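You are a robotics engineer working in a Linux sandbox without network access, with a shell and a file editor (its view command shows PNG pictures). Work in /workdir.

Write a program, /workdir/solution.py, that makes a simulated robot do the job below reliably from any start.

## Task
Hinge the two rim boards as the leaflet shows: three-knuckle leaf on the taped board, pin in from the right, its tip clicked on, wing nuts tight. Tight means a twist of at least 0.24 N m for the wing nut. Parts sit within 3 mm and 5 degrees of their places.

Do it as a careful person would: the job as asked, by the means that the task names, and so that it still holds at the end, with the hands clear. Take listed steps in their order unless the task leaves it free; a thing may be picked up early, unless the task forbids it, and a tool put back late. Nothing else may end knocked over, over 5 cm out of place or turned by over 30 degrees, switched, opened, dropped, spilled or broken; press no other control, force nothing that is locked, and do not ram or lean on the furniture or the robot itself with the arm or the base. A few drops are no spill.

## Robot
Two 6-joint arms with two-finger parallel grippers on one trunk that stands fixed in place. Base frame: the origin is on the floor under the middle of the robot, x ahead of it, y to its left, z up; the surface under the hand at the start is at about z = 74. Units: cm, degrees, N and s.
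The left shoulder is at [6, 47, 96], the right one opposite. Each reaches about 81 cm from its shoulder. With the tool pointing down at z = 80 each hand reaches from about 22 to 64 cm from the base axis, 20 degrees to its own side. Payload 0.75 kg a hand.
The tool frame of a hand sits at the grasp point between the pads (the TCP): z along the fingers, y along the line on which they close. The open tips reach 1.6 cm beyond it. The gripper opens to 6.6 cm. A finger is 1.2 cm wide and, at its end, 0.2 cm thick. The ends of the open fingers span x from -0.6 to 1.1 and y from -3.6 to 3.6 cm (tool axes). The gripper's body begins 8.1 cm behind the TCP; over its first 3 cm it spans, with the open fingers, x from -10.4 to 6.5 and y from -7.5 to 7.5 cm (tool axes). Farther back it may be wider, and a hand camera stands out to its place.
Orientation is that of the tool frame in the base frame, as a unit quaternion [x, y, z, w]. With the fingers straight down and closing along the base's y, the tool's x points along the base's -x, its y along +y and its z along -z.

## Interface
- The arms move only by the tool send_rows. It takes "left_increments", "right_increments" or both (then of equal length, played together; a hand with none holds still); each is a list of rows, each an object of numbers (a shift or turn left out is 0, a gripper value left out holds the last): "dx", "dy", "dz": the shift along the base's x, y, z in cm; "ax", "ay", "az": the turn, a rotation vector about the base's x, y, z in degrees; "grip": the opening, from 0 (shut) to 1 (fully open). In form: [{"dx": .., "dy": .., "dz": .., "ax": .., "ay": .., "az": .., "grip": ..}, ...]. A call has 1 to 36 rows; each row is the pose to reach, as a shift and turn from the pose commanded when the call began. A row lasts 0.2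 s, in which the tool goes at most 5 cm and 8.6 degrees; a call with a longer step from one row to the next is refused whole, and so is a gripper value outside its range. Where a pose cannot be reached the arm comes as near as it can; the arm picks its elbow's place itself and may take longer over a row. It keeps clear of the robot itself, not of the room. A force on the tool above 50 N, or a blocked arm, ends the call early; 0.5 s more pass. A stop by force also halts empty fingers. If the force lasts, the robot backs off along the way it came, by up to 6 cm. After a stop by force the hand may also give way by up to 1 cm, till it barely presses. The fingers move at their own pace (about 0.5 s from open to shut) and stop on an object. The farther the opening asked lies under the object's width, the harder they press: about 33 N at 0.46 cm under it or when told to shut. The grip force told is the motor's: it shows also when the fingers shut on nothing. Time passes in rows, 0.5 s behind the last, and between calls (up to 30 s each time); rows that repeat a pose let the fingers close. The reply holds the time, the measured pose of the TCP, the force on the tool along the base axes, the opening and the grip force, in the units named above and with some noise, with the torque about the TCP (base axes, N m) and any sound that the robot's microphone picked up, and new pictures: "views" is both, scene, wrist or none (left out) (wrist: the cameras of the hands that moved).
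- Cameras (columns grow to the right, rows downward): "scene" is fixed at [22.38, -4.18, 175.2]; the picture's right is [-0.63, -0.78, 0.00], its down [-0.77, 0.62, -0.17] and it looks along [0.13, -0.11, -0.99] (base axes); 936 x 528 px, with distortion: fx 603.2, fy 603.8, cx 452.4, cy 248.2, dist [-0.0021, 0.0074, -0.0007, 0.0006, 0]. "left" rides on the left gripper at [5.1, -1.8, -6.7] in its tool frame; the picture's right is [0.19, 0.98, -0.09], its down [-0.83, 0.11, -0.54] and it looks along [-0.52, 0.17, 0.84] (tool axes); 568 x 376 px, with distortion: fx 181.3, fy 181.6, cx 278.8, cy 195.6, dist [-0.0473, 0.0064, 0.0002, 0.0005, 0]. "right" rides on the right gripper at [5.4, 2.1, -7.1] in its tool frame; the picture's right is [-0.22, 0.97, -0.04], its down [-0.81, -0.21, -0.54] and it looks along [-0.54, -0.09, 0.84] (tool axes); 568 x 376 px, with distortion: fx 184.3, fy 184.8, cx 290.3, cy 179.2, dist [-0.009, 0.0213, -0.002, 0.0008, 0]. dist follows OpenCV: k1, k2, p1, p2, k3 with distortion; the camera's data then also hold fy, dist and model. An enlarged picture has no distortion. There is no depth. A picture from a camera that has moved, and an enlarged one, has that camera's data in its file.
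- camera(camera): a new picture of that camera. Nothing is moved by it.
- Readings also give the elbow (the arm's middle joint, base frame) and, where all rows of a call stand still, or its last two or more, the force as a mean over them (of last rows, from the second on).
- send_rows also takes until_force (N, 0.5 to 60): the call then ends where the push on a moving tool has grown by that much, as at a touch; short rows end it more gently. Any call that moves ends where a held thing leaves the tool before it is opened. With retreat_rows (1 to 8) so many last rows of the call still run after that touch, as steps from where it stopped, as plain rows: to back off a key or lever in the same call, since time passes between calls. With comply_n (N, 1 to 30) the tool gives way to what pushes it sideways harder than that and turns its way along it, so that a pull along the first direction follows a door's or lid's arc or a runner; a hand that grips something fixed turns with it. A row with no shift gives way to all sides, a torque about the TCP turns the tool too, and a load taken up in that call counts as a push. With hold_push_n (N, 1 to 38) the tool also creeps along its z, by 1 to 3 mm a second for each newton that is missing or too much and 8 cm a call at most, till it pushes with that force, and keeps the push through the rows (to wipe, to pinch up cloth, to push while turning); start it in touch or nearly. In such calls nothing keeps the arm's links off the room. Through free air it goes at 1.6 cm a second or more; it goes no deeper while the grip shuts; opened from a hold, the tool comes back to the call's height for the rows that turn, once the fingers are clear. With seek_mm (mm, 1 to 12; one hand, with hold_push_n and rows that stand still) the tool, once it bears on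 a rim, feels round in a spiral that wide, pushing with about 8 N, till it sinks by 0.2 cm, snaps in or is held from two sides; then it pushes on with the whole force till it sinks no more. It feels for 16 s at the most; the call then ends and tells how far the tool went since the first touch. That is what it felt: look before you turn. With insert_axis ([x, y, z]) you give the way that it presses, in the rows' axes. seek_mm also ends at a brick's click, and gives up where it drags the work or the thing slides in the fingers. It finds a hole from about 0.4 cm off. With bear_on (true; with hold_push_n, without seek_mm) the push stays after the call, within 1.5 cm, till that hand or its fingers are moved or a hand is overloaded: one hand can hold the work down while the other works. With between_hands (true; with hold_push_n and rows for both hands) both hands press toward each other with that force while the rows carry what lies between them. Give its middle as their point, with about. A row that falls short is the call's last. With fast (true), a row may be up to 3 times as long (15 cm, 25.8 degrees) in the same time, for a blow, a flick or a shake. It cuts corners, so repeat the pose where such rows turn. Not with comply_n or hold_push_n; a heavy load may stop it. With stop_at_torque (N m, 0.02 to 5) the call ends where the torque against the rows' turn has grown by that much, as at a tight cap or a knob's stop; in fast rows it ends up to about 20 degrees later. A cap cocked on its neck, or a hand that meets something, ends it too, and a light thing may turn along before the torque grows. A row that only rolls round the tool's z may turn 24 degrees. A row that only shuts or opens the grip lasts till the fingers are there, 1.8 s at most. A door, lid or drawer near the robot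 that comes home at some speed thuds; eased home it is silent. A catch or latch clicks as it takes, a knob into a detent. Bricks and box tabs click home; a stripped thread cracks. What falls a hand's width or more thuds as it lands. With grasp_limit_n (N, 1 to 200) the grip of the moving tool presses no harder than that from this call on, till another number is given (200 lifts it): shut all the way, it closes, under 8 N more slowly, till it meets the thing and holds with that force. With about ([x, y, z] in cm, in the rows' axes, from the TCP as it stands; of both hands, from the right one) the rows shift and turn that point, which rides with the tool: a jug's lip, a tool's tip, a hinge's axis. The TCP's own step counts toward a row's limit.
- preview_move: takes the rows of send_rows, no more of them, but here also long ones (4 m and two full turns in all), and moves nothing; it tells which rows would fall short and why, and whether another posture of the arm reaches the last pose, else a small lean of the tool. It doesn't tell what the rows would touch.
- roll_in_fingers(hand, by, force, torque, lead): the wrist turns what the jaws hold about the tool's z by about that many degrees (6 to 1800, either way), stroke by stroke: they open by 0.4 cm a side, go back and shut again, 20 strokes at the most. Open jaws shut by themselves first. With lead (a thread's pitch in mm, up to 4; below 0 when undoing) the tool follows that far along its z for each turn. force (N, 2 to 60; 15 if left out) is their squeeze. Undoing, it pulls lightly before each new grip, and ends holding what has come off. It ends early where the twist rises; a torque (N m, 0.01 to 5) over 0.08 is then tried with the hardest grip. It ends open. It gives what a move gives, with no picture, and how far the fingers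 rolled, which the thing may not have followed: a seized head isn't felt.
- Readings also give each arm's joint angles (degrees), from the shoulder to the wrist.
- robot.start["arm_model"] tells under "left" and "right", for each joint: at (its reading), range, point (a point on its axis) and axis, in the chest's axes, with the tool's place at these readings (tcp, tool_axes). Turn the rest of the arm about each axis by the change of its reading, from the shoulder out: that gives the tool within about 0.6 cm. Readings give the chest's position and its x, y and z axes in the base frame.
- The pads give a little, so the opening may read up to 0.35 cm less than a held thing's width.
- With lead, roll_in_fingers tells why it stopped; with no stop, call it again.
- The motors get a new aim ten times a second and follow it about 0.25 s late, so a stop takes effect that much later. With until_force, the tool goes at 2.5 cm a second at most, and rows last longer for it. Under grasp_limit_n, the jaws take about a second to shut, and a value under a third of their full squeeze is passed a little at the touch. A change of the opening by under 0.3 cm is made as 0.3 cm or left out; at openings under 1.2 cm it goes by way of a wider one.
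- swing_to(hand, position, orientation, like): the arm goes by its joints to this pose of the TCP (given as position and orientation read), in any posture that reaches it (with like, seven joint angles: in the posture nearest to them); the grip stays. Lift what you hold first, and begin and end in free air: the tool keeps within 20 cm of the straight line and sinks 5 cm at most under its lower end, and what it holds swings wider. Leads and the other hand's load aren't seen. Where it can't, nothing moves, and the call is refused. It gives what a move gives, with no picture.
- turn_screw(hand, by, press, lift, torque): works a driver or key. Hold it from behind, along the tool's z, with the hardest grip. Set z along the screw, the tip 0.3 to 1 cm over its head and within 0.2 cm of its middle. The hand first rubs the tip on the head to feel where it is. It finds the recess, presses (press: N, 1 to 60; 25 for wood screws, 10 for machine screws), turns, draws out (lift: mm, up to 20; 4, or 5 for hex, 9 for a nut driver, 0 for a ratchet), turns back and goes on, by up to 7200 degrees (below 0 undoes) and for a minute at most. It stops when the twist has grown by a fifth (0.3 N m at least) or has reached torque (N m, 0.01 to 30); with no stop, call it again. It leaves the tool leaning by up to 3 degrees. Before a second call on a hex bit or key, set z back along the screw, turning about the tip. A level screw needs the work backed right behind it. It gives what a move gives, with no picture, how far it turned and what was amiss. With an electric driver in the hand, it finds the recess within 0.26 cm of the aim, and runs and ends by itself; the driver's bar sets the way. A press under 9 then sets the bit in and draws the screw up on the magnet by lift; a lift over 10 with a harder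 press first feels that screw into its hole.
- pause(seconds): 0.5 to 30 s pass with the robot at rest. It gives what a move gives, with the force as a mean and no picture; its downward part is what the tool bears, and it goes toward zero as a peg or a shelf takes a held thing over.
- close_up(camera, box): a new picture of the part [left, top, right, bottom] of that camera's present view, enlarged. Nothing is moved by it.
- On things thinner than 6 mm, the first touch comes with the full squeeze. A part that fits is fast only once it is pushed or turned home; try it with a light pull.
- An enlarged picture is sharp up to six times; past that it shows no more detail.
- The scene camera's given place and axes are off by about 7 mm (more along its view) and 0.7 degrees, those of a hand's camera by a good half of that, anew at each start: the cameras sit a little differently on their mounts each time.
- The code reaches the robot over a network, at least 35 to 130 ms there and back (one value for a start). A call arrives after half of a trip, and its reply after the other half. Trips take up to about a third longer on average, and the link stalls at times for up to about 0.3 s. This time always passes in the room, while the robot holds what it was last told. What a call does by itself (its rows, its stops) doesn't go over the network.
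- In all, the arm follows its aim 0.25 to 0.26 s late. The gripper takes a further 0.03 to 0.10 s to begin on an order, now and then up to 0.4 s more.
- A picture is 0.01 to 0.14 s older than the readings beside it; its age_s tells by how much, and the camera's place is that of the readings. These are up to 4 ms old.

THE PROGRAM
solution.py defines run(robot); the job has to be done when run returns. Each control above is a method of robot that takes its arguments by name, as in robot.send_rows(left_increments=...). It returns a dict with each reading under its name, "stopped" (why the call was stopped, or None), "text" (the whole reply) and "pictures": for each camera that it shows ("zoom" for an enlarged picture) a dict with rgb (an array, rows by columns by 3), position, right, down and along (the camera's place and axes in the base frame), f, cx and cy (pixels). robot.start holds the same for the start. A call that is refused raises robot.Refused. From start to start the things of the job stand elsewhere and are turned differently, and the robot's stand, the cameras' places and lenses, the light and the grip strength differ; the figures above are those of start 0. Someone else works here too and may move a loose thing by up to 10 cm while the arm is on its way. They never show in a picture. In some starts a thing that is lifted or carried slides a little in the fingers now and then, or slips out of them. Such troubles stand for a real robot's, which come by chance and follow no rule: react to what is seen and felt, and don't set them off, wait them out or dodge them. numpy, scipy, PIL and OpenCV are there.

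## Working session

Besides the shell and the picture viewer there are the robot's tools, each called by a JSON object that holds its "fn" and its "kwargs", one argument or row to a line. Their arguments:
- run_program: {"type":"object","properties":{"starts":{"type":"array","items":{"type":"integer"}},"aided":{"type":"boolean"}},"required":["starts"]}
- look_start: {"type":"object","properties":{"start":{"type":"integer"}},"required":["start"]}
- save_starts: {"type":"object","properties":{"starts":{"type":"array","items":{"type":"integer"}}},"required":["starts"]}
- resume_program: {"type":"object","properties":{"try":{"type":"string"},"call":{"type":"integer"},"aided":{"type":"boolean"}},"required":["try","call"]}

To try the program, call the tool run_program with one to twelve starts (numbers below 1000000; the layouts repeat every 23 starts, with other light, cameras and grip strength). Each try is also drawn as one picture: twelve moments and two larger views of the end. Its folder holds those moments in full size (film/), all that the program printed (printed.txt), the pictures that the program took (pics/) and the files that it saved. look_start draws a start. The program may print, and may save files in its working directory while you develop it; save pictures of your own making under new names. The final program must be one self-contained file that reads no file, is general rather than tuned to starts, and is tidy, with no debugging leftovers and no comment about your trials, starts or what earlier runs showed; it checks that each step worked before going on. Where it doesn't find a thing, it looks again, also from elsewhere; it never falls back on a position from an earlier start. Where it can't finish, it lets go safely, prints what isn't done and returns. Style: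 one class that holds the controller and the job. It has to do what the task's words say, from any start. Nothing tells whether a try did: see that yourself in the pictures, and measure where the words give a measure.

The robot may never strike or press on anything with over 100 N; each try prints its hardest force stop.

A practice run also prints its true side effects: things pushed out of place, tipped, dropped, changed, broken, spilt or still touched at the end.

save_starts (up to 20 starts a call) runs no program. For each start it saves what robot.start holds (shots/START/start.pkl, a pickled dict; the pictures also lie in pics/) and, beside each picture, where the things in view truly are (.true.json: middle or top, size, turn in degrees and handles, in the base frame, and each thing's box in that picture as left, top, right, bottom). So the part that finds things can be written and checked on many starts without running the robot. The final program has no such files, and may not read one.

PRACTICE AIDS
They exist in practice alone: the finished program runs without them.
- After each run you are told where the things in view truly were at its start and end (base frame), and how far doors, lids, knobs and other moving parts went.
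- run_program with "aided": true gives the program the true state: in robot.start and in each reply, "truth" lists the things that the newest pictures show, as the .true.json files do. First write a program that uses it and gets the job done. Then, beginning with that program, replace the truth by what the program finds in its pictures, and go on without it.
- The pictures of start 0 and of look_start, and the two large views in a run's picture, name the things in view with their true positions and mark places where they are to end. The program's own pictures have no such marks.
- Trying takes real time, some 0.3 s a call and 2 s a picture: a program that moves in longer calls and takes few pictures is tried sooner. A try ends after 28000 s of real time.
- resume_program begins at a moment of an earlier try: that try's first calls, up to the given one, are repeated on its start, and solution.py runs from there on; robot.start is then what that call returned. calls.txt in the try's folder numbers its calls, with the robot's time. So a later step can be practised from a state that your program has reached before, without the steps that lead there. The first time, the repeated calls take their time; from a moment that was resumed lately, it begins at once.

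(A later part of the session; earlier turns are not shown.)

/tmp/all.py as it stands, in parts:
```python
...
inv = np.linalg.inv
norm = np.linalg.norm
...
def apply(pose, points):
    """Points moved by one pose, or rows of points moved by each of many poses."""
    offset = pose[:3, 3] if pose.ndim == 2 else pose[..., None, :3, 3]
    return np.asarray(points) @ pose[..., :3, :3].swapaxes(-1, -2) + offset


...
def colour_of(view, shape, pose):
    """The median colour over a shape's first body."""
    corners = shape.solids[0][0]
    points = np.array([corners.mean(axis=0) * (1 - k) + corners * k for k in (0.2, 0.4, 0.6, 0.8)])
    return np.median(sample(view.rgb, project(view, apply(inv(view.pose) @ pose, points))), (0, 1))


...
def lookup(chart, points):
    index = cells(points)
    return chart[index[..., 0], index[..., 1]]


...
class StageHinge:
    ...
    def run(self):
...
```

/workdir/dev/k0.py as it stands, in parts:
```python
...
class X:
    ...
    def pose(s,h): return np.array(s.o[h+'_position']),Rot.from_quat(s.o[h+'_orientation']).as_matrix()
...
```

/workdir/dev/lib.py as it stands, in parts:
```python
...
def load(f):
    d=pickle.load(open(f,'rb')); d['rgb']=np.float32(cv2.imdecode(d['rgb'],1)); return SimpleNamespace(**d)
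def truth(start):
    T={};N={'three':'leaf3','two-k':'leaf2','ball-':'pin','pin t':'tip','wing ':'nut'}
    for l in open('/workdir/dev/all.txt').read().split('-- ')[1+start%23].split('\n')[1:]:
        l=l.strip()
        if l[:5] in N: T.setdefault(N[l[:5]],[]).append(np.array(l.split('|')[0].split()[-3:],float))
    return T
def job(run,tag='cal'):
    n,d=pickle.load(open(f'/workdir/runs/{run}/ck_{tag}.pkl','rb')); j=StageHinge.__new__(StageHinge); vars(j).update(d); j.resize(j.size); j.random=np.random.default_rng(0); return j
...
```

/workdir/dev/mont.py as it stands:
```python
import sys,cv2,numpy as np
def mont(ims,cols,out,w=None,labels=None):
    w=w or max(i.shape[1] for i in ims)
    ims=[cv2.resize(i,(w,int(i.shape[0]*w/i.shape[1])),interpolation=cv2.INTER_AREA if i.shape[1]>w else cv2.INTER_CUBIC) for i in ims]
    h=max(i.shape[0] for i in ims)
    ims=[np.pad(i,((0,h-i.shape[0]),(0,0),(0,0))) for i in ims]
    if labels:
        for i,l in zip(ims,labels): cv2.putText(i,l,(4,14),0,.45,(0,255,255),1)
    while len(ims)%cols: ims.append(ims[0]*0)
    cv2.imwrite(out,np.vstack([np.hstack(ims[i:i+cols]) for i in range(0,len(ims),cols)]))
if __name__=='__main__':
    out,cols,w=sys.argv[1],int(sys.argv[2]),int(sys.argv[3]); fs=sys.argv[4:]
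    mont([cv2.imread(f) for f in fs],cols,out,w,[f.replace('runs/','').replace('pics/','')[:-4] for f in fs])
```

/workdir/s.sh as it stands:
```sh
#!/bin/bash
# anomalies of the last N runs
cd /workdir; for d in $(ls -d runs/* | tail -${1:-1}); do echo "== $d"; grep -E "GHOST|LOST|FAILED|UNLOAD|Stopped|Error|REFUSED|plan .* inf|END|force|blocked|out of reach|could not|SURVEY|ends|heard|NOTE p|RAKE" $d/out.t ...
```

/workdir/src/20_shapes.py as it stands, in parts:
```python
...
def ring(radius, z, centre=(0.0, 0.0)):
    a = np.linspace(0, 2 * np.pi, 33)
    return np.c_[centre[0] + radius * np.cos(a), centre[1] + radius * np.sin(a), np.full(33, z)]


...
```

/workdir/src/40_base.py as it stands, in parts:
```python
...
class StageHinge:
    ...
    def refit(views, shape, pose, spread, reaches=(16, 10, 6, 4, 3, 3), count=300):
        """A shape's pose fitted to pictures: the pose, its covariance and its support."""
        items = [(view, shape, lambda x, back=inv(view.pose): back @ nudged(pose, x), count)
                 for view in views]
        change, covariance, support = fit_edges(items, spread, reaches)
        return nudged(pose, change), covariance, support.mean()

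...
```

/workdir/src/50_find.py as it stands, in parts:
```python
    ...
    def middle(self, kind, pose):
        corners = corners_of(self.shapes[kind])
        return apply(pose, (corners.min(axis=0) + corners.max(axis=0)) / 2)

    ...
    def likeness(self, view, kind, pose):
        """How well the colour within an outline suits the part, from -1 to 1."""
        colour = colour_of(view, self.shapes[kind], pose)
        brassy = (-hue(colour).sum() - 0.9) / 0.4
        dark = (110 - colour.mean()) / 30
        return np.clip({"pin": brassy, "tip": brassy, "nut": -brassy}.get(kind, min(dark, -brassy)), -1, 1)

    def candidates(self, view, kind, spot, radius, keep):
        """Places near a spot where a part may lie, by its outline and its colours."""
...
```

{"fn": "run_program", "kwargs": {
  "starts": [144,145,156,139,140,147,148,151]
}}

```text
start 144: the program ran to its end; ended at 2589 s after 2238 calls; force stops 1, the hardest at 50 N; side effects: none; picture: runs/049_start144/film.png
truly, at the start (base frame, cm): three-knuckle stage hinge leaf middle [55.7, 19.6, 77.3], turned 22.0 degrees; two-knuckle stage hinge leaf middle [65.4, 9.7, 77.3], turned -78.0 degrees; ball-head pin middle [38.6, 1.9, 76.3], turned -10.0 degrees; pin tip middle [53.7, 7.1, 75.7], turned 132.0 degrees; wing nut middle [50.5, -14.8, 75.4], turned 139.0 degrees; wing nut middle [41.6, -22.1, 75.4], turned 169.0 degrees; wing nut middle [52.9, -19.9, 75.4], turned -121.0 degrees; wing nut middle [55.3, -24.3, 75.4], turned -74.0 degrees; pin rest middle [38.4, 2.1, 75.7], turned -148.0 degrees
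truly, at the end (base frame, cm): three-knuckle stage hinge leaf middle [57.2, -7.2, 79.4], turned -124.0 degrees; two-knuckle stage hinge leaf middle [53.5, -4.6, 79.4], turned -125.0 degrees; ball-head pin middle [54.7, -6.9, 79.5], turned -35.0 degrees; pin tip middle [59.1, -1.3, 79.4], turned 107.0 degrees; wing nut middle [50.5, -14.8, 75.4], turned 139.0 degrees; wing nut middle [41.6, -22.1, 75.4], turned 169.0 degrees; wing nut middle [52.9, -19.9, 75.4], turned -121.0 degrees; wing nut middle [55.3, -24.3, 75.4], turned -74.0 degrees

start 145: the program ran to its end; ended at 2429 s after 1283 calls; force stops 0; side effects: none; picture: runs/049_start145/film.png
truly, at the start (base frame, cm): three-knuckle stage hinge leaf middle [42.7, 21.1, 76.4], turned 87.0 degrees; two-knuckle stage hinge leaf middle [52.9, 22.5, 76.4], turned 102.0 degrees; ball-head pin middle [33.4, 2.8, 75.3], turned 48.0 degrees; pin tip middle [31.8, 20.8, 74.7], turned 94.0 degrees; wing nut middle [43.8, -6.5, 74.5], turned -24.0 degrees; wing nut middle [60.4, -8.3, 74.5], turned -113.0 degrees; wing nut middle [53.3, -3.7, 74.5], turned -39.0 degrees; wing nut middle [44.8, -12.7, 74.5], turned -171.0 degrees; cross screwdriver middle [41.4, 31.2, 75.3], turned 11.0 degrees; cross-head screw middle [35.3, 37.0, 75.8], turned -44.0 degrees; leaf rest middle [48.0, 21.9, 74.7], turned -78.0 degrees; cross-head screw middle [37.8, 39.6, 75.8], turned -44.0 degrees; cross-head screw middle [40.3, 42.1, 75.8], turned -44.0 degrees; screw block middle [39.0, 40.8, 74.8], turned -44.0 degrees; pin rest middle [33.5, 2.5, 74.8], turned -42.0 degrees; cross-head screw middle [42.7, 44.7, 75.8], turned -44.0 degrees
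truly, at the end (base frame, cm): three-knuckle stage hinge leaf middle [52.3, 6.0, 78.4], turned -81.0 degrees; two-knuckle stage hinge leaf middle [48.0, 5.2, 78.4], turned -80.0 degrees; ball-head pin middle [50.2, 5.2, 78.5], turned 10.0 degrees; pin tip middle [49.3, 10.9, 78.5], turned 10.0 degrees; wing nut middle [54.1, 3.2, 78.8], turned -12.0 degrees; wing nut middle [47.3, 2.0, 78.8], turned 30.0 degrees; wing nut middle [53.0, 9.0, 78.8], turned -132.0 degrees; wing nut middle [46.3, 7.8, 78.8], turned 31.0 degrees; wedge middle [31.0, 52.7, 74.7], turned 1.0 degrees; cross-head screw middle [37.8, 39.6, 75.8], turned -44.0 degrees; cross-head screw middle [35.3, 37.0, 75.8], turned -44.0 degrees; cross-head screw middle [40.3, 42.1, 75.8], turned -44.0 degrees; screw block middle [39.0, 40.8, 74.8], turned -44.0 degrees; cross-head screw middle [42.7, 44.7, 75.8], turned -44.0 degrees; cross screwdriver middle [41.4, 31.1, 75.3], turned 11.0 degrees; eye hook middle [20.8, 67.1, 76.0], turned -44.0 degrees

start 156: the program ran to its end; ended at 2662 s after 1435 calls; force stops 0; side effects: none; picture: runs/049_start156/film.png
truly, at the start (base frame, cm): three-knuckle stage hinge leaf middle [48.9, 5.2, 77.1], turned -155.0 degrees; two-knuckle stage hinge leaf middle [60.1, 1.8, 77.1], turned -144.0 degrees; ball-head pin middle [35.4, -15.4, 76.2], turned 21.0 degrees; pin tip middle [35.0, -7.5, 75.6], turned 119.0 degrees; wing nut middle [49.3, -23.7, 75.4], turned 172.0 degrees; wing nut middle [32.8, -27.7, 75.4], turned -42.0 degrees; wing nut middle [46.0, -19.0, 75.4], turned 149.0 degrees; wing nut middle [47.5, -33.8, 75.4], turned 91.0 degrees; pin rest middle [35.4, -15.7, 75.7], turned -69.0 degrees; leaf rest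 middle [55.0, 3.6, 75.6], turned -109.0 degrees; cross screwdriver middle [53.8, 16.9, 76.4], turned -20.0 degrees; cross-head screw middle [51.1, 28.8, 76.8], turned -114.0 degrees; cross-head screw middle [54.5, 27.3, 76.8], turned -114.0 degrees; cross-head screw middle [57.9, 25.8, 76.8], turned -114.0 degrees; screw block middle [56.2, 26.5, 75.8], turned -114.0 degrees; cross-head screw middle [61.3, 24.3, 76.8], turned -114.0 degrees
truly, at the end (base frame, cm): three-knuckle stage hinge leaf middle [51.7, -11.4, 79.1], turned -103.0 degrees; two-knuckle stage hinge leaf middle [47.6, -10.6, 79.1], turned -103.0 degrees; ball-head pin middle [49.6, -11.3, 79.2], turned -13.0 degrees; pin tip middle [50.8, -5.8, 79.2], turned 166.0 degrees; wing nut middle [45.9, -13.1, 79.5], turned -63.0 degrees; wing nut middle [53.5, -9.0, 79.5], turned -88.0 degrees; wing nut middle [52.3, -14.5, 79.5], turned -100.0 degrees; wing nut middle [47.1, -7.6, 79.5], turned -86.0 degrees; wedge middle [48.3, 42.9, 75.7], turned -39.0 degrees; eye hook middle [50.5, 57.4, 77.1], turned -107.0 degrees; cross-head screw middle [51.1, 28.8, 76.8], turned -114.0 degrees; pin rest middle [35.1, -15.8, 75.7], turned -69.0 degrees; cross-head screw middle [54.5, 27.3, 76.8], turned -114.0 degrees; screw block middle [56.2, 26.5, 75.8], turned -114.0 degrees; cross-head screw middle [57.9, 25.8, 76.8], turned -114.0 degrees; hanger block middle [64.2, 59.0, 79.4], turned -148.0 degrees

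start 139: the program ran to its end; ended at 2032 s after 1265 calls; force stops 2, the hardest at 50 N; side effects: none; picture: runs/049_start139/film.png
truly, at the start (base frame, cm): three-knuckle stage hinge leaf middle [43.2, 21.3, 76.7], turned -55.0 degrees; two-knuckle stage hinge leaf middle [55.3, 18.2, 76.7], turned 89.0 degrees; ball-head pin middle [29.5, -1.2, 75.7], turned -4.0 degrees; pin tip middle [35.8, 11.2, 75.1], turned -10.0 degrees; wing nut middle [30.2, -11.8, 74.8], turned 17.0 degrees; wing nut middle [35.1, -18.7, 74.8], turned 77.0 degrees; wing nut middle [40.1, -9.8, 74.8], turned -75.0 degrees; wing nut middle [39.3, -22.1, 74.8], turned -94.0 degrees; pin rest middle [29.4, -1.5, 75.1], turned -94.0 degrees; leaf rest middle [49.5, 19.5, 75.1], turned -108.0 degrees; cross screwdriver middle [49.4, 30.0, 75.7], turned -14.0 degrees; cross-head screw middle [52.8, 36.7, 76.1], turned -100.0 degrees; leaflet middle [66.5, -3.2, 86.8], turned -104.0 degrees; screw block middle [58.0, 35.8, 75.1], turned -100.0 degrees
truly, at the end (base frame, cm): three-knuckle stage hinge leaf middle [47.7, -2.1, 78.8], turned -103.0 degrees; two-knuckle stage hinge leaf middle [43.4, -1.0, 78.8], turned -103.0 degrees; ball-head pin middle [45.5, -1.9, 78.9], turned 167.0 degrees; pin tip middle [46.8, 3.8, 78.9], turned 166.0 degrees; wing nut middle [43.0, 2.2, 79.2], turned 75.0 degrees; wing nut middle [41.5, -3.5, 79.2], turned -18.0 degrees; wing nut middle [49.7, 0.5, 79.2], turned -8.0 degrees; wing nut middle [48.2, -5.2, 79.2], turned 10.0 degrees; wedge middle [47.3, 47.0, 75.0], turned -7.0 degrees; eye hook middle [46.9, 61.3, 76.3], turned -62.0 degrees; cross-head screw middle [52.8, 36.7, 76.1], turned -100.0 degrees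; cross screwdriver middle [49.4, 30.0, 75.7], turned -14.0 degrees; cross-head screw middle [56.3, 36.1, 76.1], turned -100.0 degrees; screw block middle [58.0, 35.8, 75.1], turned -100.0 degrees; cross-head screw middle [59.7, 35.5, 76.1], turned -100.0 degrees; leaf rest middle [49.5, 19.5, 75.1], turned -108.0 degrees

start 140: the program ran to its end; ended at 3107 s after 1498 calls; force stops 0; side effects: none; picture: runs/049_start140/film.png
truly, at the start (base frame, cm): three-knuckle stage hinge leaf middle [36.2, 27.8, 77.1], turned -88.0 degrees; two-knuckle stage hinge leaf middle [48.0, 29.9, 77.1], turned 164.0 degrees; ball-head pin middle [29.4, -0.1, 76.1], turned -21.0 degrees; pin tip middle [26.1, 17.3, 75.3], turned -171.0 degrees; wing nut middle [37.9, -1.4, 75.1], turned -22.0 degrees; wing nut middle [35.2, -9.8, 75.1], turned 27.0 degrees; wing nut middle [55.5, 1.5, 75.1], turned -161.0 degrees; wing nut middle [50.6, -6.1, 75.1], turned 97.0 degrees; pin rest middle [29.3, -0.3, 75.5], turned -111.0 degrees; leaf rest middle [41.6, 29.2, 75.4], turned -80.0 degrees; cross screwdriver middle [31.7, 43.7, 76.0], turned -19.0 degrees; cross-head screw middle [38.7, 50.2, 76.5], turned -63.0 degrees; cross-head screw middle [41.9, 51.9, 76.5], turned -63.0 degrees; leaflet middle [72.1, 11.1, 87.9], turned -89.0 degrees; screw block middle [43.6, 52.7, 75.5], turned -63.0 degrees; cross-head screw middle [45.2, 53.6, 76.5], turned -63.0 degrees
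truly, at the end (base frame, cm): three-knuckle stage hinge leaf middle [45.9, 12.0, 79.3], turned -85.0 degrees; two-knuckle stage hinge leaf middle [41.2, 11.5, 79.3], turned -84.0 degrees; ball-head pin middle [43.6, 11.5, 79.4], turned -175.0 degrees; pin tip middle [43.0, 17.7, 79.4], turned 5.0 degrees; wing nut middle [46.9, 15.2, 79.7], turned 72.0 degrees; wing nut middle [47.5, 9.0, 79.7], turned 31.0 degrees; wing nut middle [55.5, 1.5, 75.1], turned -161.0 degrees; wing nut middle [39.7, 14.4, 79.7], turned -27.0 degrees; cross screwdriver middle [31.7, 43.7, 76.0], turned -19.0 degrees; cross-head screw middle [38.7, 50.2, 76.5], turned -63.0 degrees; cross-head screw middle [41.9, 51.9, 76.5], turned -63.0 degrees; screw block middle [43.6, 52.7, 75.5], turned -63.0 degrees; cross-head screw middle [45.2, 53.6, 76.5], turned -63.0 degrees; wedge middle [23.5, 64.8, 75.4], turned 26.0 degrees; cross-head screw middle [48.4, 55.2, 76.5], turned -63.0 degrees; leaf rest middle [41.6, 29.2, 75.4], turned -80.0 degrees

start 147: the program ran to its end; ended at 2490 s after 1407 calls; force stops 0; side effects: none; picture: runs/049_start147/film.png
truly, at the start (base frame, cm): three-knuckle stage hinge leaf middle [41.6, 27.0, 76.5], turned -70.0 degrees; two-knuckle stage hinge leaf middle [55.0, 27.4, 76.5], turned -149.0 degrees; ball-head pin middle [36.8, 1.5, 75.5], turned -161.0 degrees; pin tip middle [34.2, 17.6, 74.8], turned 178.0 degrees; wing nut middle [44.7, -3.6, 74.6], turned 170.0 degrees; wing nut middle [47.6, -9.0, 74.6], turned 120.0 degrees; wing nut middle [59.6, -10.0, 74.6], turned 112.0 degrees; wing nut middle [66.0, -13.7, 74.6], turned 104.0 degrees; leaf rest middle [48.0, 27.4, 74.8], turned -93.0 degrees;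 cross screwdriver middle [46.9, 37.4, 75.6], turned 6.0 degrees; pin rest middle [37.0, 1.3, 75.0], turned -71.0 degrees; cross-head screw middle [48.2, 46.2, 76.1], turned -80.0 degrees; cross-head screw middle [52.0, 46.8, 76.1], turned -80.0 degrees; cross-head screw middle [55.8, 47.5, 76.1], turned -80.0 degrees; screw block middle [53.9, 47.2, 75.1], turned -80.0 degrees; wedge middle [35.4, 51.4, 74.9], turned 12.0 degrees
truly, at the end (base frame, cm): three-knuckle stage hinge leaf middle [56.3, 7.2, 78.7], turned -88.0 degrees; two-knuckle stage hinge leaf middle [51.6, 7.0, 78.7], turned -88.0 degrees; ball-head pin middle [54.0, 6.8, 78.8], turned 2.0 degrees; pin tip middle [53.7, 12.9, 78.8], turned 3.0 degrees; wing nut middle [50.3, 10.0, 79.2], turned 165.0 degrees; wing nut middle [57.7, 4.2, 79.2], turned 26.0 degrees; wing nut middle [57.4, 10.3, 79.2], turned 171.0 degrees; wing nut middle [50.5, 3.9, 79.2], turned 3.0 degrees; wedge middle [35.4, 51.4, 74.9], turned 12.0 degrees; cross-head screw middle [48.2, 46.2, 76.1], turned -80.0 degrees; cross screwdriver middle [46.9, 37.4, 75.6], turned 6.0 degrees; eye hook middle [33.6, 67.8, 76.4], turned -54.0 degrees; cross-head screw middle [52.0, 46.8, 76.1], turned -80.0 degrees; screw block middle [53.9, 47.2, 75.1], turned -80.0 degrees; cross-head screw middle [55.8, 47.5, 76.1], turned -80.0 degrees; leaf rest middle [48.0, 27.4, 74.8], turned -93.0 degrees

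start 148: the program ran to its end; ended at 2332 s after 1248 calls; force stops 0; side effects: none; picture: runs/049_start148/film.png
truly, at the start (base frame, cm): three-knuckle stage hinge leaf middle [29.7, 20.9, 76.7], turned 1.0 degrees; two-knuckle stage hinge leaf middle [41.6, 19.0, 76.7], turned 61.0 degrees; ball-head pin middle [31.5, -6.1, 75.6], turned -13.0 degrees; pin tip middle [30.1, 4.1, 74.8], turned -66.0 degrees; wing nut middle [38.7, -4.6, 74.7], turned 126.0 degrees; wing nut middle [41.6, -15.4, 74.7], turned -167.0 degrees; wing nut middle [43.9, -4.0, 74.7], turned 129.0 degrees; wing nut middle [56.4, -13.0, 74.7], turned -39.0 degrees; leaf rest middle [35.6, 20.3, 75.0], turned -100.0 degrees; pin rest middle [31.3, -6.3, 75.0], turned -103.0 degrees; cross screwdriver middle [39.8, 36.7, 75.5], turned 2.0 degrees; cross-head screw middle [34.7, 42.9, 76.0], turned -78.0 degrees; cross-head screw middle [38.2, 43.6, 76.0], turned -78.0 degrees; cross-head screw middle [41.6, 44.3, 76.0], turned -78.0 degrees; screw block middle [39.9, 44.0, 75.0], turned -78.0 degrees; cross-head screw middle [45.1, 45.1, 76.0], turned -78.0 degrees
truly, at the end (base frame, cm): three-knuckle stage hinge leaf middle [49.4, 6.8, 78.9], turned -81.0 degrees; two-knuckle stage hinge leaf middle [44.7, 6.1, 78.9], turned -81.0 degrees; ball-head pin middle [47.1, 6.0, 79.0], turned 10.0 degrees; pin tip middle [46.1, 12.2, 79.0], turned 23.0 degrees; wing nut middle [43.9, 2.8, 79.4], turned 86.0 degrees; wing nut middle [51.1, 3.9, 79.4], turned 136.0 degrees; wing nut middle [42.9, 8.9, 79.4], turned 102.0 degrees; wing nut middle [50.1, 10.1, 79.4], turned 83.0 degrees; cross-head screw middle [34.7, 42.9, 76.0], turned -78.0 degrees;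 cross-head screw middle [38.2, 43.6, 76.0], turned -78.0 degrees; wedge middle [23.7, 56.0, 74.9], turned -2.0 degrees; cross-head screw middle [41.6, 44.3, 76.0], turned -78.0 degrees; screw block middle [39.9, 44.0, 75.0], turned -78.0 degrees; cross screwdriver middle [39.8, 36.7, 75.5], turned 2.0 degrees; cross-head screw middle [45.1, 45.1, 76.0], turned -78.0 degrees; eye hook middle [22.5, 71.6, 76.2], turned -103.0 degrees

start 151: the program ran to its end; ended at 2507 s after 1350 calls; force stops 0; side effects: none; picture: runs/049_start151/film.png
truly, at the start (base frame, cm): three-knuckle stage hinge leaf middle [42.5, 23.4, 75.6], turned 150.0 degrees; two-knuckle stage hinge leaf middle [53.1, 22.2, 75.6], turned 126.0 degrees; ball-head pin middle [28.6, -0.1, 74.5], turned -6.0 degrees; pin tip middle [34.2, 15.4, 73.8], turned -32.0 degrees; wing nut middle [31.8, -10.9, 73.7], turned -165.0 degrees; wing nut middle [32.1, -17.5, 73.7], turned 22.0 degrees; wing nut middle [58.4, -10.2, 73.7], turned 66.0 degrees; wing nut middle [40.7, -22.3, 73.7], turned 104.0 degrees; pin rest middle [28.6, -0.3, 74.0], turned -96.0 degrees; leaf rest middle [47.9, 22.3, 74.0], turned -96.0 degrees; cross screwdriver middle [49.2, 32.2, 74.6], turned -8.0 degrees; cross-head screw middle [46.3, 41.0, 75.0], turned -89.0 degrees; cross-head screw middle [49.7, 41.0, 75.0], turned -89.0 degrees; cross-head screw middle [53.1, 41.1, 75.0], turned -89.0 degrees; screw block middle [51.4, 41.1, 74.1], turned -89.0 degrees
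truly, at the end (base frame, cm): three-knuckle stage hinge leaf middle [49.9, -0.2, 77.4], turned -98.0 degrees; two-knuckle stage hinge leaf middle [45.8, 0.4, 77.4], turned -98.0 degrees; ball-head pin middle [47.8, -0.2, 77.4], turned -8.0 degrees; pin tip middle [48.5, 5.1, 77.4], turned 172.0 degrees; wing nut middle [31.8, -10.9, 73.7], turned -165.0 degrees; wing nut middle [51.3, 2.3, 77.8], turned 55.0 degrees; wing nut middle [40.1, -1.8, 77.5], turned -163.0 degrees; wing nut middle [50.6, -3.1, 77.8], turned -55.0 degrees; wedge middle [45.4, 51.6, 73.9], turned -8.0 degrees; screw block middle [51.4, 41.1, 74.1], turned -89.0 degrees; eye hook middle [38.6, 69.3, 75.2], turned -128.0 degrees; cross screwdriver middle [49.9, 32.5, 74.6], turned -7.0 degrees; cross-head screw middle [56.4, 41.1, 75.0], turned -89.0 degrees; leaf rest middle [47.9, 22.3, 74.0], turned -96.0 degrees; hanger block middle [59.3, 66.3, 77.3], turned 31.0 degrees
```

```bash
cd /workdir && ./s.sh 8 900
```

```text
== runs/049_start139
#98 SURVEY|#148 OFFER FAILED leaf3|#185 OFFER FAILED leaf3|#185 UNLOAD leaf3 1.7| #414 ['(right hand) 50 N| #540 ['(right hand) 50 N| #607 ['heard: snap']|#618 inf nut|#618 RAKE 0.498 right [ 0. 0.26 -0.97]|#1265 END 8 t 2032.1 real 1860|

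== runs/049_start140
#99 SURVEY| #375 ['heard: snap']|#534 inf nut|#534 RAKE inf left [ 0. 0. -1.]|#562 SURVEY|#872 inf nut|#872 RAKE inf left [ 0. 0. -1.]|#902 SURVEY|#904 inf nut|#904 RAKE inf left [ 0. 0. -1.]|#933 SURVEY|#935 inf nut|#935 RAKE inf left [ 0. 0. -1.]|#964 SURVEY|#966 inf nut|#966 RAKE inf left [ 0. 0. -1.]|#997 SURVEY|#999 inf nut|#999 RAKE inf left [ 0. 0. -1.]|#1028 SURVEY|#1030 inf nut|#1030 RAKE inf left [ 0. 0. -1.]|#1061 SURVEY|#1063 inf nut|#1063 RAKE inf left [ 0. 0. -1.]|#1092 SURVEY|#1094 inf nut|#1094 RAKE inf left [ 0. 0. -1.]|#1123 SURVEY|#1125 inf nut|#1125 RAKE inf left [ 0. 0. -1.]|#1153 SURVEY|#1155 inf nut|#1155 RAKE inf left [ 0. 0. -1.]|#1184 SURVEY|#1186 inf nut|#1186 RAKE inf left [ 0. 0. -1.]|#1213 SURVEY|#1215 inf nut|#1215 RAKE inf left [ 0. 0. -1.]|#1246 SURVEY|#1248 inf nut|#1248 RAKE inf left [ 0. 0. -1.]|#1278 SURVEY|#1280 inf nut|#1280 RAKE inf left [ 0. 0. -1

== runs/049_start144
#98 SURVEY|#194 NOTE pick blocked|#213 NOTE pick blocked|#239 NOTE pick blocked|#260 NOTE pick blocked|#293 NOTE pick blocked|#395 OFFER FAILED leaf2| #745 ['(left hand): the arm was blocked (hand on something outside)']|#755 ends 1.153| #853 ['(left hand): the arm was blocked (hand on something outside)']|#863 ends 1.127| #945 ['(left hand): the arm was blocked (hand on something outside)']|#955 ends 1.13| #1024 ['(left hand): the arm was blocked (hand on something outside)']|#1034 ends 0.858| #1109 ['(left hand): the arm was blocked (hand on something outside)']|#1119 ends 1.11| #1208 ['(left hand): the arm was blocked (hand on something outside)']|#1218 ends 1.092| #1313 ['(left hand): the arm was blocked (hand on something outside)']|#1323 ends 1.127| #1403 ['(left hand): the arm was blocked (hand on something outside)']|#1579 ends 0.792| #1669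 ['(left hand): the arm was blocked (han

== runs/049_start145
#99 SURVEY| #427 ['heard: snap']|#1032 inf nut|#1032 RAKE 1.736 right [ 0.37 0.44 -0.82]|#1048 inf nut|#1048 RAKE 1.013 right [ 0.32 0.12 -0.94]|#1070 inf nut|#1070 RAKE 0.914 right [ 0.34 0.06 -0.94]|#1283 END 8 t 2429.0 real 2158|

== runs/049_start147
#101 SURVEY| #512 ['heard: snap']|#949 LOST AT PICK 0.0 3.39|#1035 OFFER FAILED nut|#1407 END 8 t 2490.3 real 2266|

== runs/049_start148
#99 SURVEY| #405 ['heard: snap']| #607 ["left hand out of reach, approached as far as the arm can: row 1 (row 1: the arm can't take that pose f| #804 ['left hand out of reach, approached as far as the arm can: row 1 (row 1: the arm is stretched; short by|#810 inf nut|#810 RAKE 1.047 right [-0.17 0.47 -0.87]| #1010 ["left hand out of reach, approached as far as the arm can: row 1 (row 1: the arm can't take that pose |#1016 inf nut|#1016 RAKE 0.517 right [ 0.09 0.24 -0.97]|#1248 END 8 t 2331.9 real 2048|

== runs/049_start151
#100 SURVEY|#164 LOST AT PICK 0.0 4.849| #438 ['heard: snap']|#451 GHOST nut [46.64 32.74 73.89]|#479 SURVEY|#822 inf nut|#822 RAKE 0.545 left [-0.03 -0.17 -0.98]|#847 inf nut|#847 RAKE inf left [ 0. 0. -1.]|#876 SURVEY|#905 LOST AT PICK 2.3 3.013|#927 LOST AT PICK 2.34 3.013|#956 LOST AT PICK 2.3 3.013|#982 LOST AT PICK 2.27 3.013|#1000 LOST AT PICK 2.3 3.013|#1020 LOST AT PICK 2.32 3.013|#1051 LOST AT PICK 2.5 3.013|#1076 LOST AT PICK 2.32 3.013|#1102 LOST AT PICK 2.5 3.013|#1128 LOST AT PICK 2.36 3.013|#1135 GHOST nut [40.95 33.56 75.07]|#1163 SURVEY|#1173 inf nut|#1173 RAKE inf left [ 0. 0. -1.]|#1202 SURVEY|#1213 GHOST nut [39.76 7.05 77.47]|#1241 SURVEY|#1246 inf nut|#1246 RAKE inf left [ 0. 0. -1.]|#1276 SURVEY|#1278 inf nut|#1278 RAKE 1.146 right [ 0.32 0.38 -0.87]|#1290 inf nut|#1290 RAKE 0.704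 right [ 0.22 0.13 -0.97]| raise RuntimeError(f"the {NAMES[kind]} could not be picked 

== runs/049_start156
#97 SURVEY|#144 GHOST leaf3 [38.13 2.42 75.5 ]|#173 SURVEY|#243 OFFER FAILED leaf3| #633 ['(left hand): the arm was blocked (hand on something outside)']|#643 ends 0.34| #727 ['heard: snap']|#1435 END 8 t 2661.6 real 2410|
```

```bash
cd /workdir && cat l.sh | head -5; grep -E "^#(8[0-9][0-9]|9[0-3][0-9]) " runs/049_start151/out.txt | grep -vE "creep|twist|stroke|locate" | cut -c1-230 | head -50
```

```text
#!/bin/bash
# log lines of a run between two call numbers; montage of the overlays in that range
cd /workdir; d=runs/$1; awk -v a=$2 -v b=$3 '{n=$1; sub("#","",n); if (n+0>=a && n+0<=b) print}' $d/out.txt | grep -vE "${4:-creep|twist}" | tr -s ' ' | cut -c1-170
f=$(ls $d/o/*.jpg | awk -F/ -v a=$2 -v b=$3 '{n=substr($NF,1,4)+0; if (n>=a && n<=b) print}' | tail -${5:-8}); [ -n "$f" ] && python3 dev/mont.py dev/a.jpg 4 360 $f
#816 tight at 0.391 0.607
#816 CHECKPOINT s6 t 1435.7 real 1430
#820 sight nut 0.427 [-0.79  0.54  0.13 17.18  1.08 -6.28] h 0.723 [-0.96  0.29 -0.03] -0.608
#822 sight nut 0.605 [  0.02   0.13   0.29 -50.14   6.15 -11.11] h 0.886 [-0.64 -0.77 -0.01] 1.0
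#822 plan nut inf left 3.013 41.537 None
#822 RAKE 0.545 left [-0.03 -0.17 -0.98]
#844 sight nut 0.014 [  0.1    0.02   0.   -17.69   3.77   0.88] h 1.212 [-0.84 -0.55 -0.01] -0.141
#847 sight nut 0.581 [ 2.14 -5.94 -0.55 14.83 -4.24 10.49] h 0.657 [-1.    0.    0.03] 1.0
#847 plan nut inf left 3.013 41.592 None
#847 RAKE inf left [ 0.  0. -1.]
#876 SURVEY [('nut', 0.89, 41.0, 34.0), ('nut', 0.86, 42.0, 8.0)]
#878 sight nut 0.487 [ -1.9   -1.39   0.12 -11.81  32.4   82.48] h 0.713 [-0.85 -0.5  -0.15] -1.0
#880 sight nut 0.692 [ -1.91  -1.67   1.48 -15.36  14.3   85.35] h 2.074 [-0.95 -0.32  0.06] -1.0
#880 plan nut 8.146 left 3.013 8.783 (array([40.33,  4.07, 76.98]), 20, 60)
#882 sight nut 0.459 [-0.14  0.06 -0.19 22.1  -9.68 -3.44] h 1.884 [-0.94  0.31  0.14] -1.0
#884 sight nut 0.58 [ 0.01 -0.04 -0.19  0.15  2.79  0.15] h 1.884 [-0.99 -0.1   0.01] -1.0
#887 sight nut 0.756 [  0.03  -0.04   0.02 -17.56   2.36  -1.53] h 2.093 [-0.92 -0.4   0.07] -1.0
#887 plan nut 8.656 left 3.013 9.32 (array([40.33,  4.07, 76.98]), 20, 60)
#889 sight nut 0.422 [ -0.12   0.3   -0.2   -1.74  -5.62 -11.69] h 1.894 [-0.98 -0.12  0.17] -1.0
#904 at grip [ 0.07  0.01 -0.65 -0.21 -0.17 -0.35]
#905 LOST AT PICK 2.3 3.013
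#910 sight nut 0.566 [ 0.02  0.06 -0.14  0.49  3.31  0.39] h 1.953 [-0.99 -0.12  0.01] -1.0
#912 sight nut 0.706 [-0.    0.07 -0.02 -0.11  0.04 -0.47] h 2.072 [-0.99 -0.12  0.07] -1.0
#912 plan nut 8.022 left 3.013 6.568 (array([40.33,  4.07, 76.98]), 20, 60)
#914 sight nut 0.463 [ -0.11   0.24  -0.23   3.17  -7.2  -11.5 ] h 1.842 [-0.98  0.05  0.17] -1.0
#926 at grip [-0.25 -0.06 -0.56  0.1   0.23 -0.44]
#927 LOST AT PICK 2.34 3.013
#932 sight nut 0.56 [ 0.04 -0.04 -1.74 20.8   0.66  1.01] h 0.328 [-0.95  0.31 -0.01] -1.0
#935 sight nut 0.74 [  0.    -0.14  -0.01 -18.21   2.71  -0.9 ] h 2.065 [-0.93 -0.35  0.07] -1.0
#935 plan nut 8.494 left 3.013 8.389 (array([40.33,  4.07, 76.98]), 20, 60)
#937 sight nut 0.48 [ -0.11   0.22  -0.24   2.08  -6.58 -10.61] h 1.826 [-0.98 -0.04  0.17] -1.0
```

View /workdir/runs/049_start151/film.png

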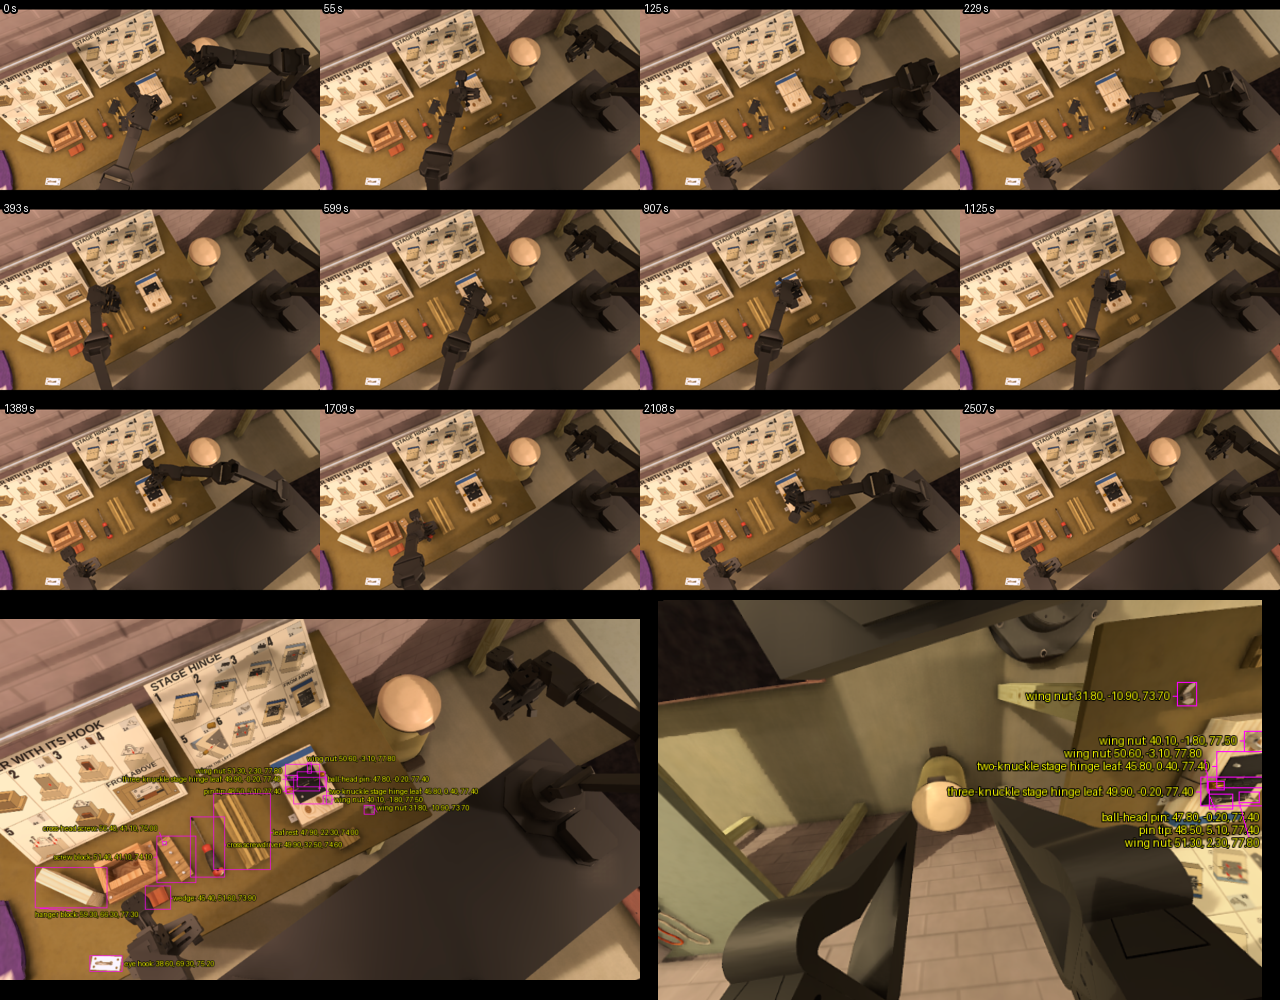

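```bash
cd /workdir && grep -E "SURVEY" runs/049_start151/out.txt | cut -c1-260; grep "sight nut" runs/049_start151/out.txt | awk '{printf "%s:%.2f/%.1f ", $1,$4,$NF}' | cut -c1-700; echo; sed -n 1,200p src/30_vision.py | sed -n '/^def search/,$p'; cat dev/lib.py
```

```text
#100 SURVEY [('leaf3', 0.79, 43.0, 23.0), ('leaf2', 0.68, 53.0, 22.0), ('pin', 0.86, 28.0, -0.0), ('nut', 0.93, 47.0, 33.0), ('nut', 0.88, 32.0, -17.0), ('nut', 0.86, 40.0, -22.0), ('nut', 0.86, 42.0, 9.0), ('tip', 1.08, 34.0, 16.0)]
#479 SURVEY [('nut', 0.88, 32.0, -17.0), ('nut', 0.86, 40.0, -22.0), ('nut', 0.86, 42.0, 9.0), ('nut', 0.89, 41.0, 34.0)]
#876 SURVEY [('nut', 0.89, 41.0, 34.0), ('nut', 0.86, 42.0, 8.0)]
#1163 SURVEY [('nut', 0.86, 42.0, 8.0), ('nut', 0.83, 40.0, 7.0)]
#1202 SURVEY [('nut', 0.83, 40.0, 7.0), ('nut', 0.86, 41.0, 3.0)]
#1241 SURVEY [('nut', 0.86, 41.0, 3.0), ('nut', 0.78, 58.0, -10.0)]
#1276 SURVEY [('nut', 0.78, 58.0, -10.0), ('nut', 0.86, 41.0, 3.0)]
#449:0.39/-1.0 #451:0.62/-1.0 #481:0.99/1.0 #483:0.98/1.0 #517:0.76/0.8 #520:0.70/0.8 #654:0.93/1.0 #656:0.90/1.0 #687:0.72/1.0 #689:0.73/0.9 #820:0.43/-0.6 #822:0.60/1.0 #844:0.01/-0.1 #847:0.58/1.0 #878:0.49/-1.0 #880:0.69/-1.0 #882:0.46/-1.0 #884:0.58/-1.0 #887:0.76/-1.0 #889:0.42/-1.0 #910:0.57/-1.0 #912:0.71/-1.0 #914:0.46/-1.0 #932:0.56/-1.0 #935:0.74/-1.0 #937:0.48/-1.0 #961:0.56/-1.0 #964:0.74/-1.0 #966:0.48/-1.0 #987:0.57/-1.0 #989:0.85/-1.0 #991:0.52/-1.0 #1005:0.53/-1.0 #1007:0.74/-1.0 #1009:0.53/-1.0 #1025:0.57/-1.0 #1027:0.76/-1.0 #1029:0.38/-1.0 #1056:0.58/-1.0 #1058:0.73/-1.0 #1060:0.41/-1.0 #1081:0.60/-1.0 #1083:0.74/-1.0 #1085:0.39/-1.0 #1107:0.53/-1.0 #1109:0.89/-1.0 #1111:

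def search(view, shape, poses, radius, cell, keep=1):
    """Slide each pose (base frame) level by up to radius; the best (score, pose) pairs."""
    corners = apply(poses[0], corners_of(shape))
    middle = np.r_[poses[0][:2, 3], np.median(corners[:, 2])]
    eye, back = view.pose[:3, 3], inv(view.pose)

    def on_plane(pixels):
        rays = np.c_[(pixels - view.centre) / view.f, np.ones(len(pixels))] @ back[:3, :3]
        spots = eye + rays * (middle[2] - eye[2]) / np.minimum(rays[:, 2:], -0.05)
        return (spots - middle)[:, :2] / cell

    pad = int(1.6 * norm(corners - middle, axis=1).max() / cell) + 3
    half = int(radius / cell)
    ticks = np.arange(-half - pad, half + pad + 1) * cell
    grid = middle + np.dstack([*np.meshgrid(ticks, ticks), np.zeros((len(ticks),) * 2)])
    image, covered = from_above(view, grid, cell)
    field = edge_field(image) * covered[..., None]
    best = np.zeros((2 * half + 1,) * 2, np.float32)
    winner = np.zeros(best.shape, int)
    for index, pose in enumerate(poses):
        points, normals = outline(view, shape, back @ pose, 240)
        drawn = project(view, apply(back @ pose, points))
        spots = on_plane(drawn)
        along = on_plane(drawn + normals[:, ::-1] * (1, -1)) - spots
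        twice = 2 * np.arctan2(along[:, 0], -along[:, 1])
        inside = (np.abs(spots) < pad).all(axis=1)
        columns, rows = (np.round(spots[inside]).astype(int) + pad).T
        template = np.zeros((2 * pad + 1, 2 * pad + 1, 2), np.float32)
        np.add.at(template, (rows, columns), np.c_[np.cos(twice), np.sin(twice)][inside])
        score = cv2.matchTemplate(field, template, cv2.TM_CCORR) / max(len(points), 60)
        winner[score > best] = index
        best = np.maximum(best, score)
    rows, columns = np.nonzero((best == cv2.dilate(best, np.ones((9, 9)))) & (best > 0.05))
    order = np.argsort(-best[rows, columns])[:keep]
    return [(best[r, c], shift((c - half) * cell, (r - half) * cell) @ poses[winner[r, c]])
            for r, c in zip(rows[order], columns[order])]


def from_above(view, points, cell):
    """The picture's colours at a grid of points, and which of them it covers."""
    seen = apply(inv(view.pose), points)
    pixels = project(view, seen)
    inside = ((pixels > 2) & (pixels < np.array(view.rgb.shape[1::-1]) - 3)).all(axis=-1)
    blur = 0.35 * cell * view.f / np.median(seen[inside][:, 2]) if inside.any() else 1
    return sample(cv2.GaussianBlur(view.rgb, (0, 0), max(0.3, blur)), pixels), inside


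def hue(rgb):
    """Two colour ratios that do not change with brightness."""
    return np.diff(np.log(rgb + 6), axis=-1)


def colour_of(view, shape, pose):
    """The median colour over a shape's first body."""
    corners = shape.solids[0][0]
    points = np.array([corners.mean(axis=0) * (1 - k) + corners * k for k in (0.2, 0.4, 0.6, 0.8)])
    return np.median(sample(view.rgb, project(view, apply(inv(view.pose) @ pose, points))), (0, 1))
import glob,pickle,sys,time
open('/tmp/all.py','w').write(''.join(open(_f).read() for _f in sorted(glob.glob('/workdir/src/*.py')))); exec(compile(open('/tmp/all.py').read(),'/tmp/all.py','exec'))
from mont import mont
np.set_printoptions(precision=2,suppress=True,linewidth=200)
def draw(view,items,gain=1.3,n=500):
    im=np.clip(view.rgb[:,:,::-1]*gain,0,255).astype('u1').copy()
    for sh,T in items:
        p,_=outline(view,sh,T,n)
        for u in project(view,apply(T,p)): im[int(round(u[1])),int(round(u[0]))]=(0,255,0)
    return im
def zooms(run): 
    L=pickle.load(open(f'/workdir/runs/{run}/log.pkl','rb')); return L[0],[o for o in L if 'zoom' in o.get('pictures',{})]
def scale(s): return np.diag([s,s,s,1.])
def reading(o,h):
    T=np.eye(4); T[:3,3]=o[h+'_position']; T[:3,:3]=Rotation.from_quat(o[h+'_orientation']).as_matrix(); return T
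def fit_shape(bodies,th0,sth,items,spread,reaches):
    """bodies(th)->(list of vertex arrays, marks); items (view, place(x), idx, count)"""
    n=len(th0); sp=np.r_[sth,spread]; x=np.zeros(len(sp))
    for reach in reaches:
        th=th0+x[:n]*sth; b,m=bodies(th); sh=make_shape(1,b,m); allv=lambda t:np.vstack(sum(map(list,bodies(t)),[]))
        Vx=allv(th); dV=np.array([(allv(th+1e-3*sth*e)-Vx)/1e-3 for e in np.eye(n)])
        E=[];k=0
        for bb in b:
            s=ConvexHull(bb).simplices+k; E+=[s[:,:2],s[:,1:],s[:,::2]]; k+=len(bb)
        for mm in m: E.append(np.c_[np.arange(len(mm)-1),np.arange(1,len(mm))]+k); k+=len(mm)
        E=np.unique(np.sort(np.vstack(E)),axis=0); A=Vx[E[:,0]]; D=Vx[E[:,1]]-A
        Js,Os,Ss=[],[],[]
        for v,place,idx,count in items:
            xs=x[n:]*spread; T=place(xs); P,N=outline(v,sh,T,count)
            if len(P)<3: continue
            t=np.clip(((P[:,None]-A)*D).sum(2)/(D*D).sum(1),0,1); e=norm(P[:,None]-A-t[...,None]*D,axis=2).argmin(1); t=t[np.arange(len(P)),e][:,None]
            px=project(v,apply(T,P)); J=np.zeros((len(P),len(x)))
            for j in range(n): J[:,j]=((project(v,apply(T,P+1e-3*(dV[j][E[e,0]]*(1-t)+dV[j][E[e,1]]*t)))-px)*N).sum(1)/1e-3
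            for j in idx:
                y=xs.copy(); y[j]+=1e-3*spread[j]; J[:,n+j]=((project(v,apply(place(y),P))-px)*N).sum(1)/1e-3
            o,s=edges_across(v,px,N,int(reach)+3); Js.append(J);Os.append(o);Ss.append(s)
        J,O,S=map(np.vstack,(Js,Os,Ss)); r=np.arange(len(J)); step=0*x
        for w in reach*np.array([.7,.5,.4,.33]):
            vo=S/(1+((O-(J@step)[:,None])/w)**2)**2; b=vo.argmax(1); W=vo[r,b]/(1+.3*reach)**2
            H=J.T@(W[:,None]*J)+np.eye(len(x)); step=np.linalg.solve(H,J.T@(W*O[r,b])-x)
        x+=step
    return th0+x[:n]*sth,np.sqrt(np.diag(inv(H)))[:n]*sth,x[n:]*spread

def load(f):
    d=pickle.load(open(f,'rb')); d['rgb']=np.float32(cv2.imdecode(d['rgb'],1)); return SimpleNamespace(**d)
def truth(start):
    T={};N={'three':'leaf3','two-k':'leaf2','ball-':'pin','pin t':'tip','wing ':'nut'}
    for l in open('/workdir/dev/all.txt').read().split('-- ')[1+start%23].split('\n')[1:]:
        l=l.strip()
        if l[:5] in N: T.setdefault(N[l[:5]],[]).append(np.array(l.split('|')[0].split()[-3:],float))
    return T
def job(run,tag='cal'):
    n,d=pickle.load(open(f'/workdir/runs/{run}/ck_{tag}.pkl','rb')); j=StageHinge.__new__(StageHinge); vars(j).update(d); j.resize(j.size); j.random=np.random.default_rng(0); return j
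def log(*a): print(*a)
def show(*a): pass
```

```bash
cd /workdir && ls runs/049_start151/v | sed -n '30,62p' | tr '\n' ' '; cat > dev/t15.py <<'E'
import sys; sys.path.insert(0,'/workdir/dev')
from lib import *
import os
def one(run):
    j=job(run,'s0'); n=pickle.load(open(f'/workdir/runs/{run}/ck_s0.pkl','rb'))[0]
    fs=[f for f in sorted(glob.glob(f'/workdir/runs/{run}/v/*.pkl')) if int(os.path.basename(f)[:4])<=n][-16:]
    T=truth(int(run.split('start')[1])); j.loose=[]; rows=[]
    for i,f in enumerate(fs):
        v=load(f); h,w=v.rgb.shape[:2]; ray=v.pose[:3,:3]@np.r_[(np.array([w,h])/2-v.centre)/v.f,1]; spot=v.pose[:3,3]+ray*(j.table-v.pose[2,3])/ray[2]
        for kind in ('nut','tip'):
            for c in j.candidates(v,kind,spot,13,10)[:10]:
                m=j.middle(kind,c.pose); p,_,s=j.refit([v],j.shapes[kind],c.pose,[.2,.2,.1,3,3,8],(6,4,3,3),120)
                rows.append(dict(run=run,kind=kind,view=i,scene=v.pose[2,3]>150,m=m,pose=c.pose,score=c.score,like=j.likeness(v,kind,c.pose),sup=s,
                  alone=lookup(j.bare,ring(2.8,0)+m).mean(),col=colour_of(v,j.shapes[kind],c.pose),b=apply(inv(j.board),m)/j.size,d=min(norm((m-t)[:2]) for t in T[kind])))
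    return rows
if __name__=='__main__':
    from multiprocessing import Pool
    runs=[os.path.basename(d) for d in sorted(glob.glob('/workdir/runs/04[59]_*'))]
    R=sum(Pool(2).map(one,runs),[]); pickle.dump(R,open('/workdir/dev/C.pkl','wb')); print(len(R))
E
time OMP_NUM_THREADS=1 timeout 570 python3 dev/t15.py
```

```text
0065.pkl 0067.pkl 0069.pkl 0072.pkl 0073.pkl 0074.pkl 0075.pkl 0076.pkl 0077.pkl 0078.pkl 0079.pkl 0080.pkl 0082.pkl 0084.pkl 0086.pkl 0089.pkl 0092.pkl 0094.pkl 0096.pkl 0099.pkl 0102.pkl 0105.pkl 0122.pkl 0124.pkl 0125.pkl 0142.pkl 0147.pkl 0149.pkl 0151.pkl 0170.pkl 0172.pkl 0188.pkl 0191.pkl 4873
real	1m33.666s
user	3m3.876s
sys	0m0.455s
```

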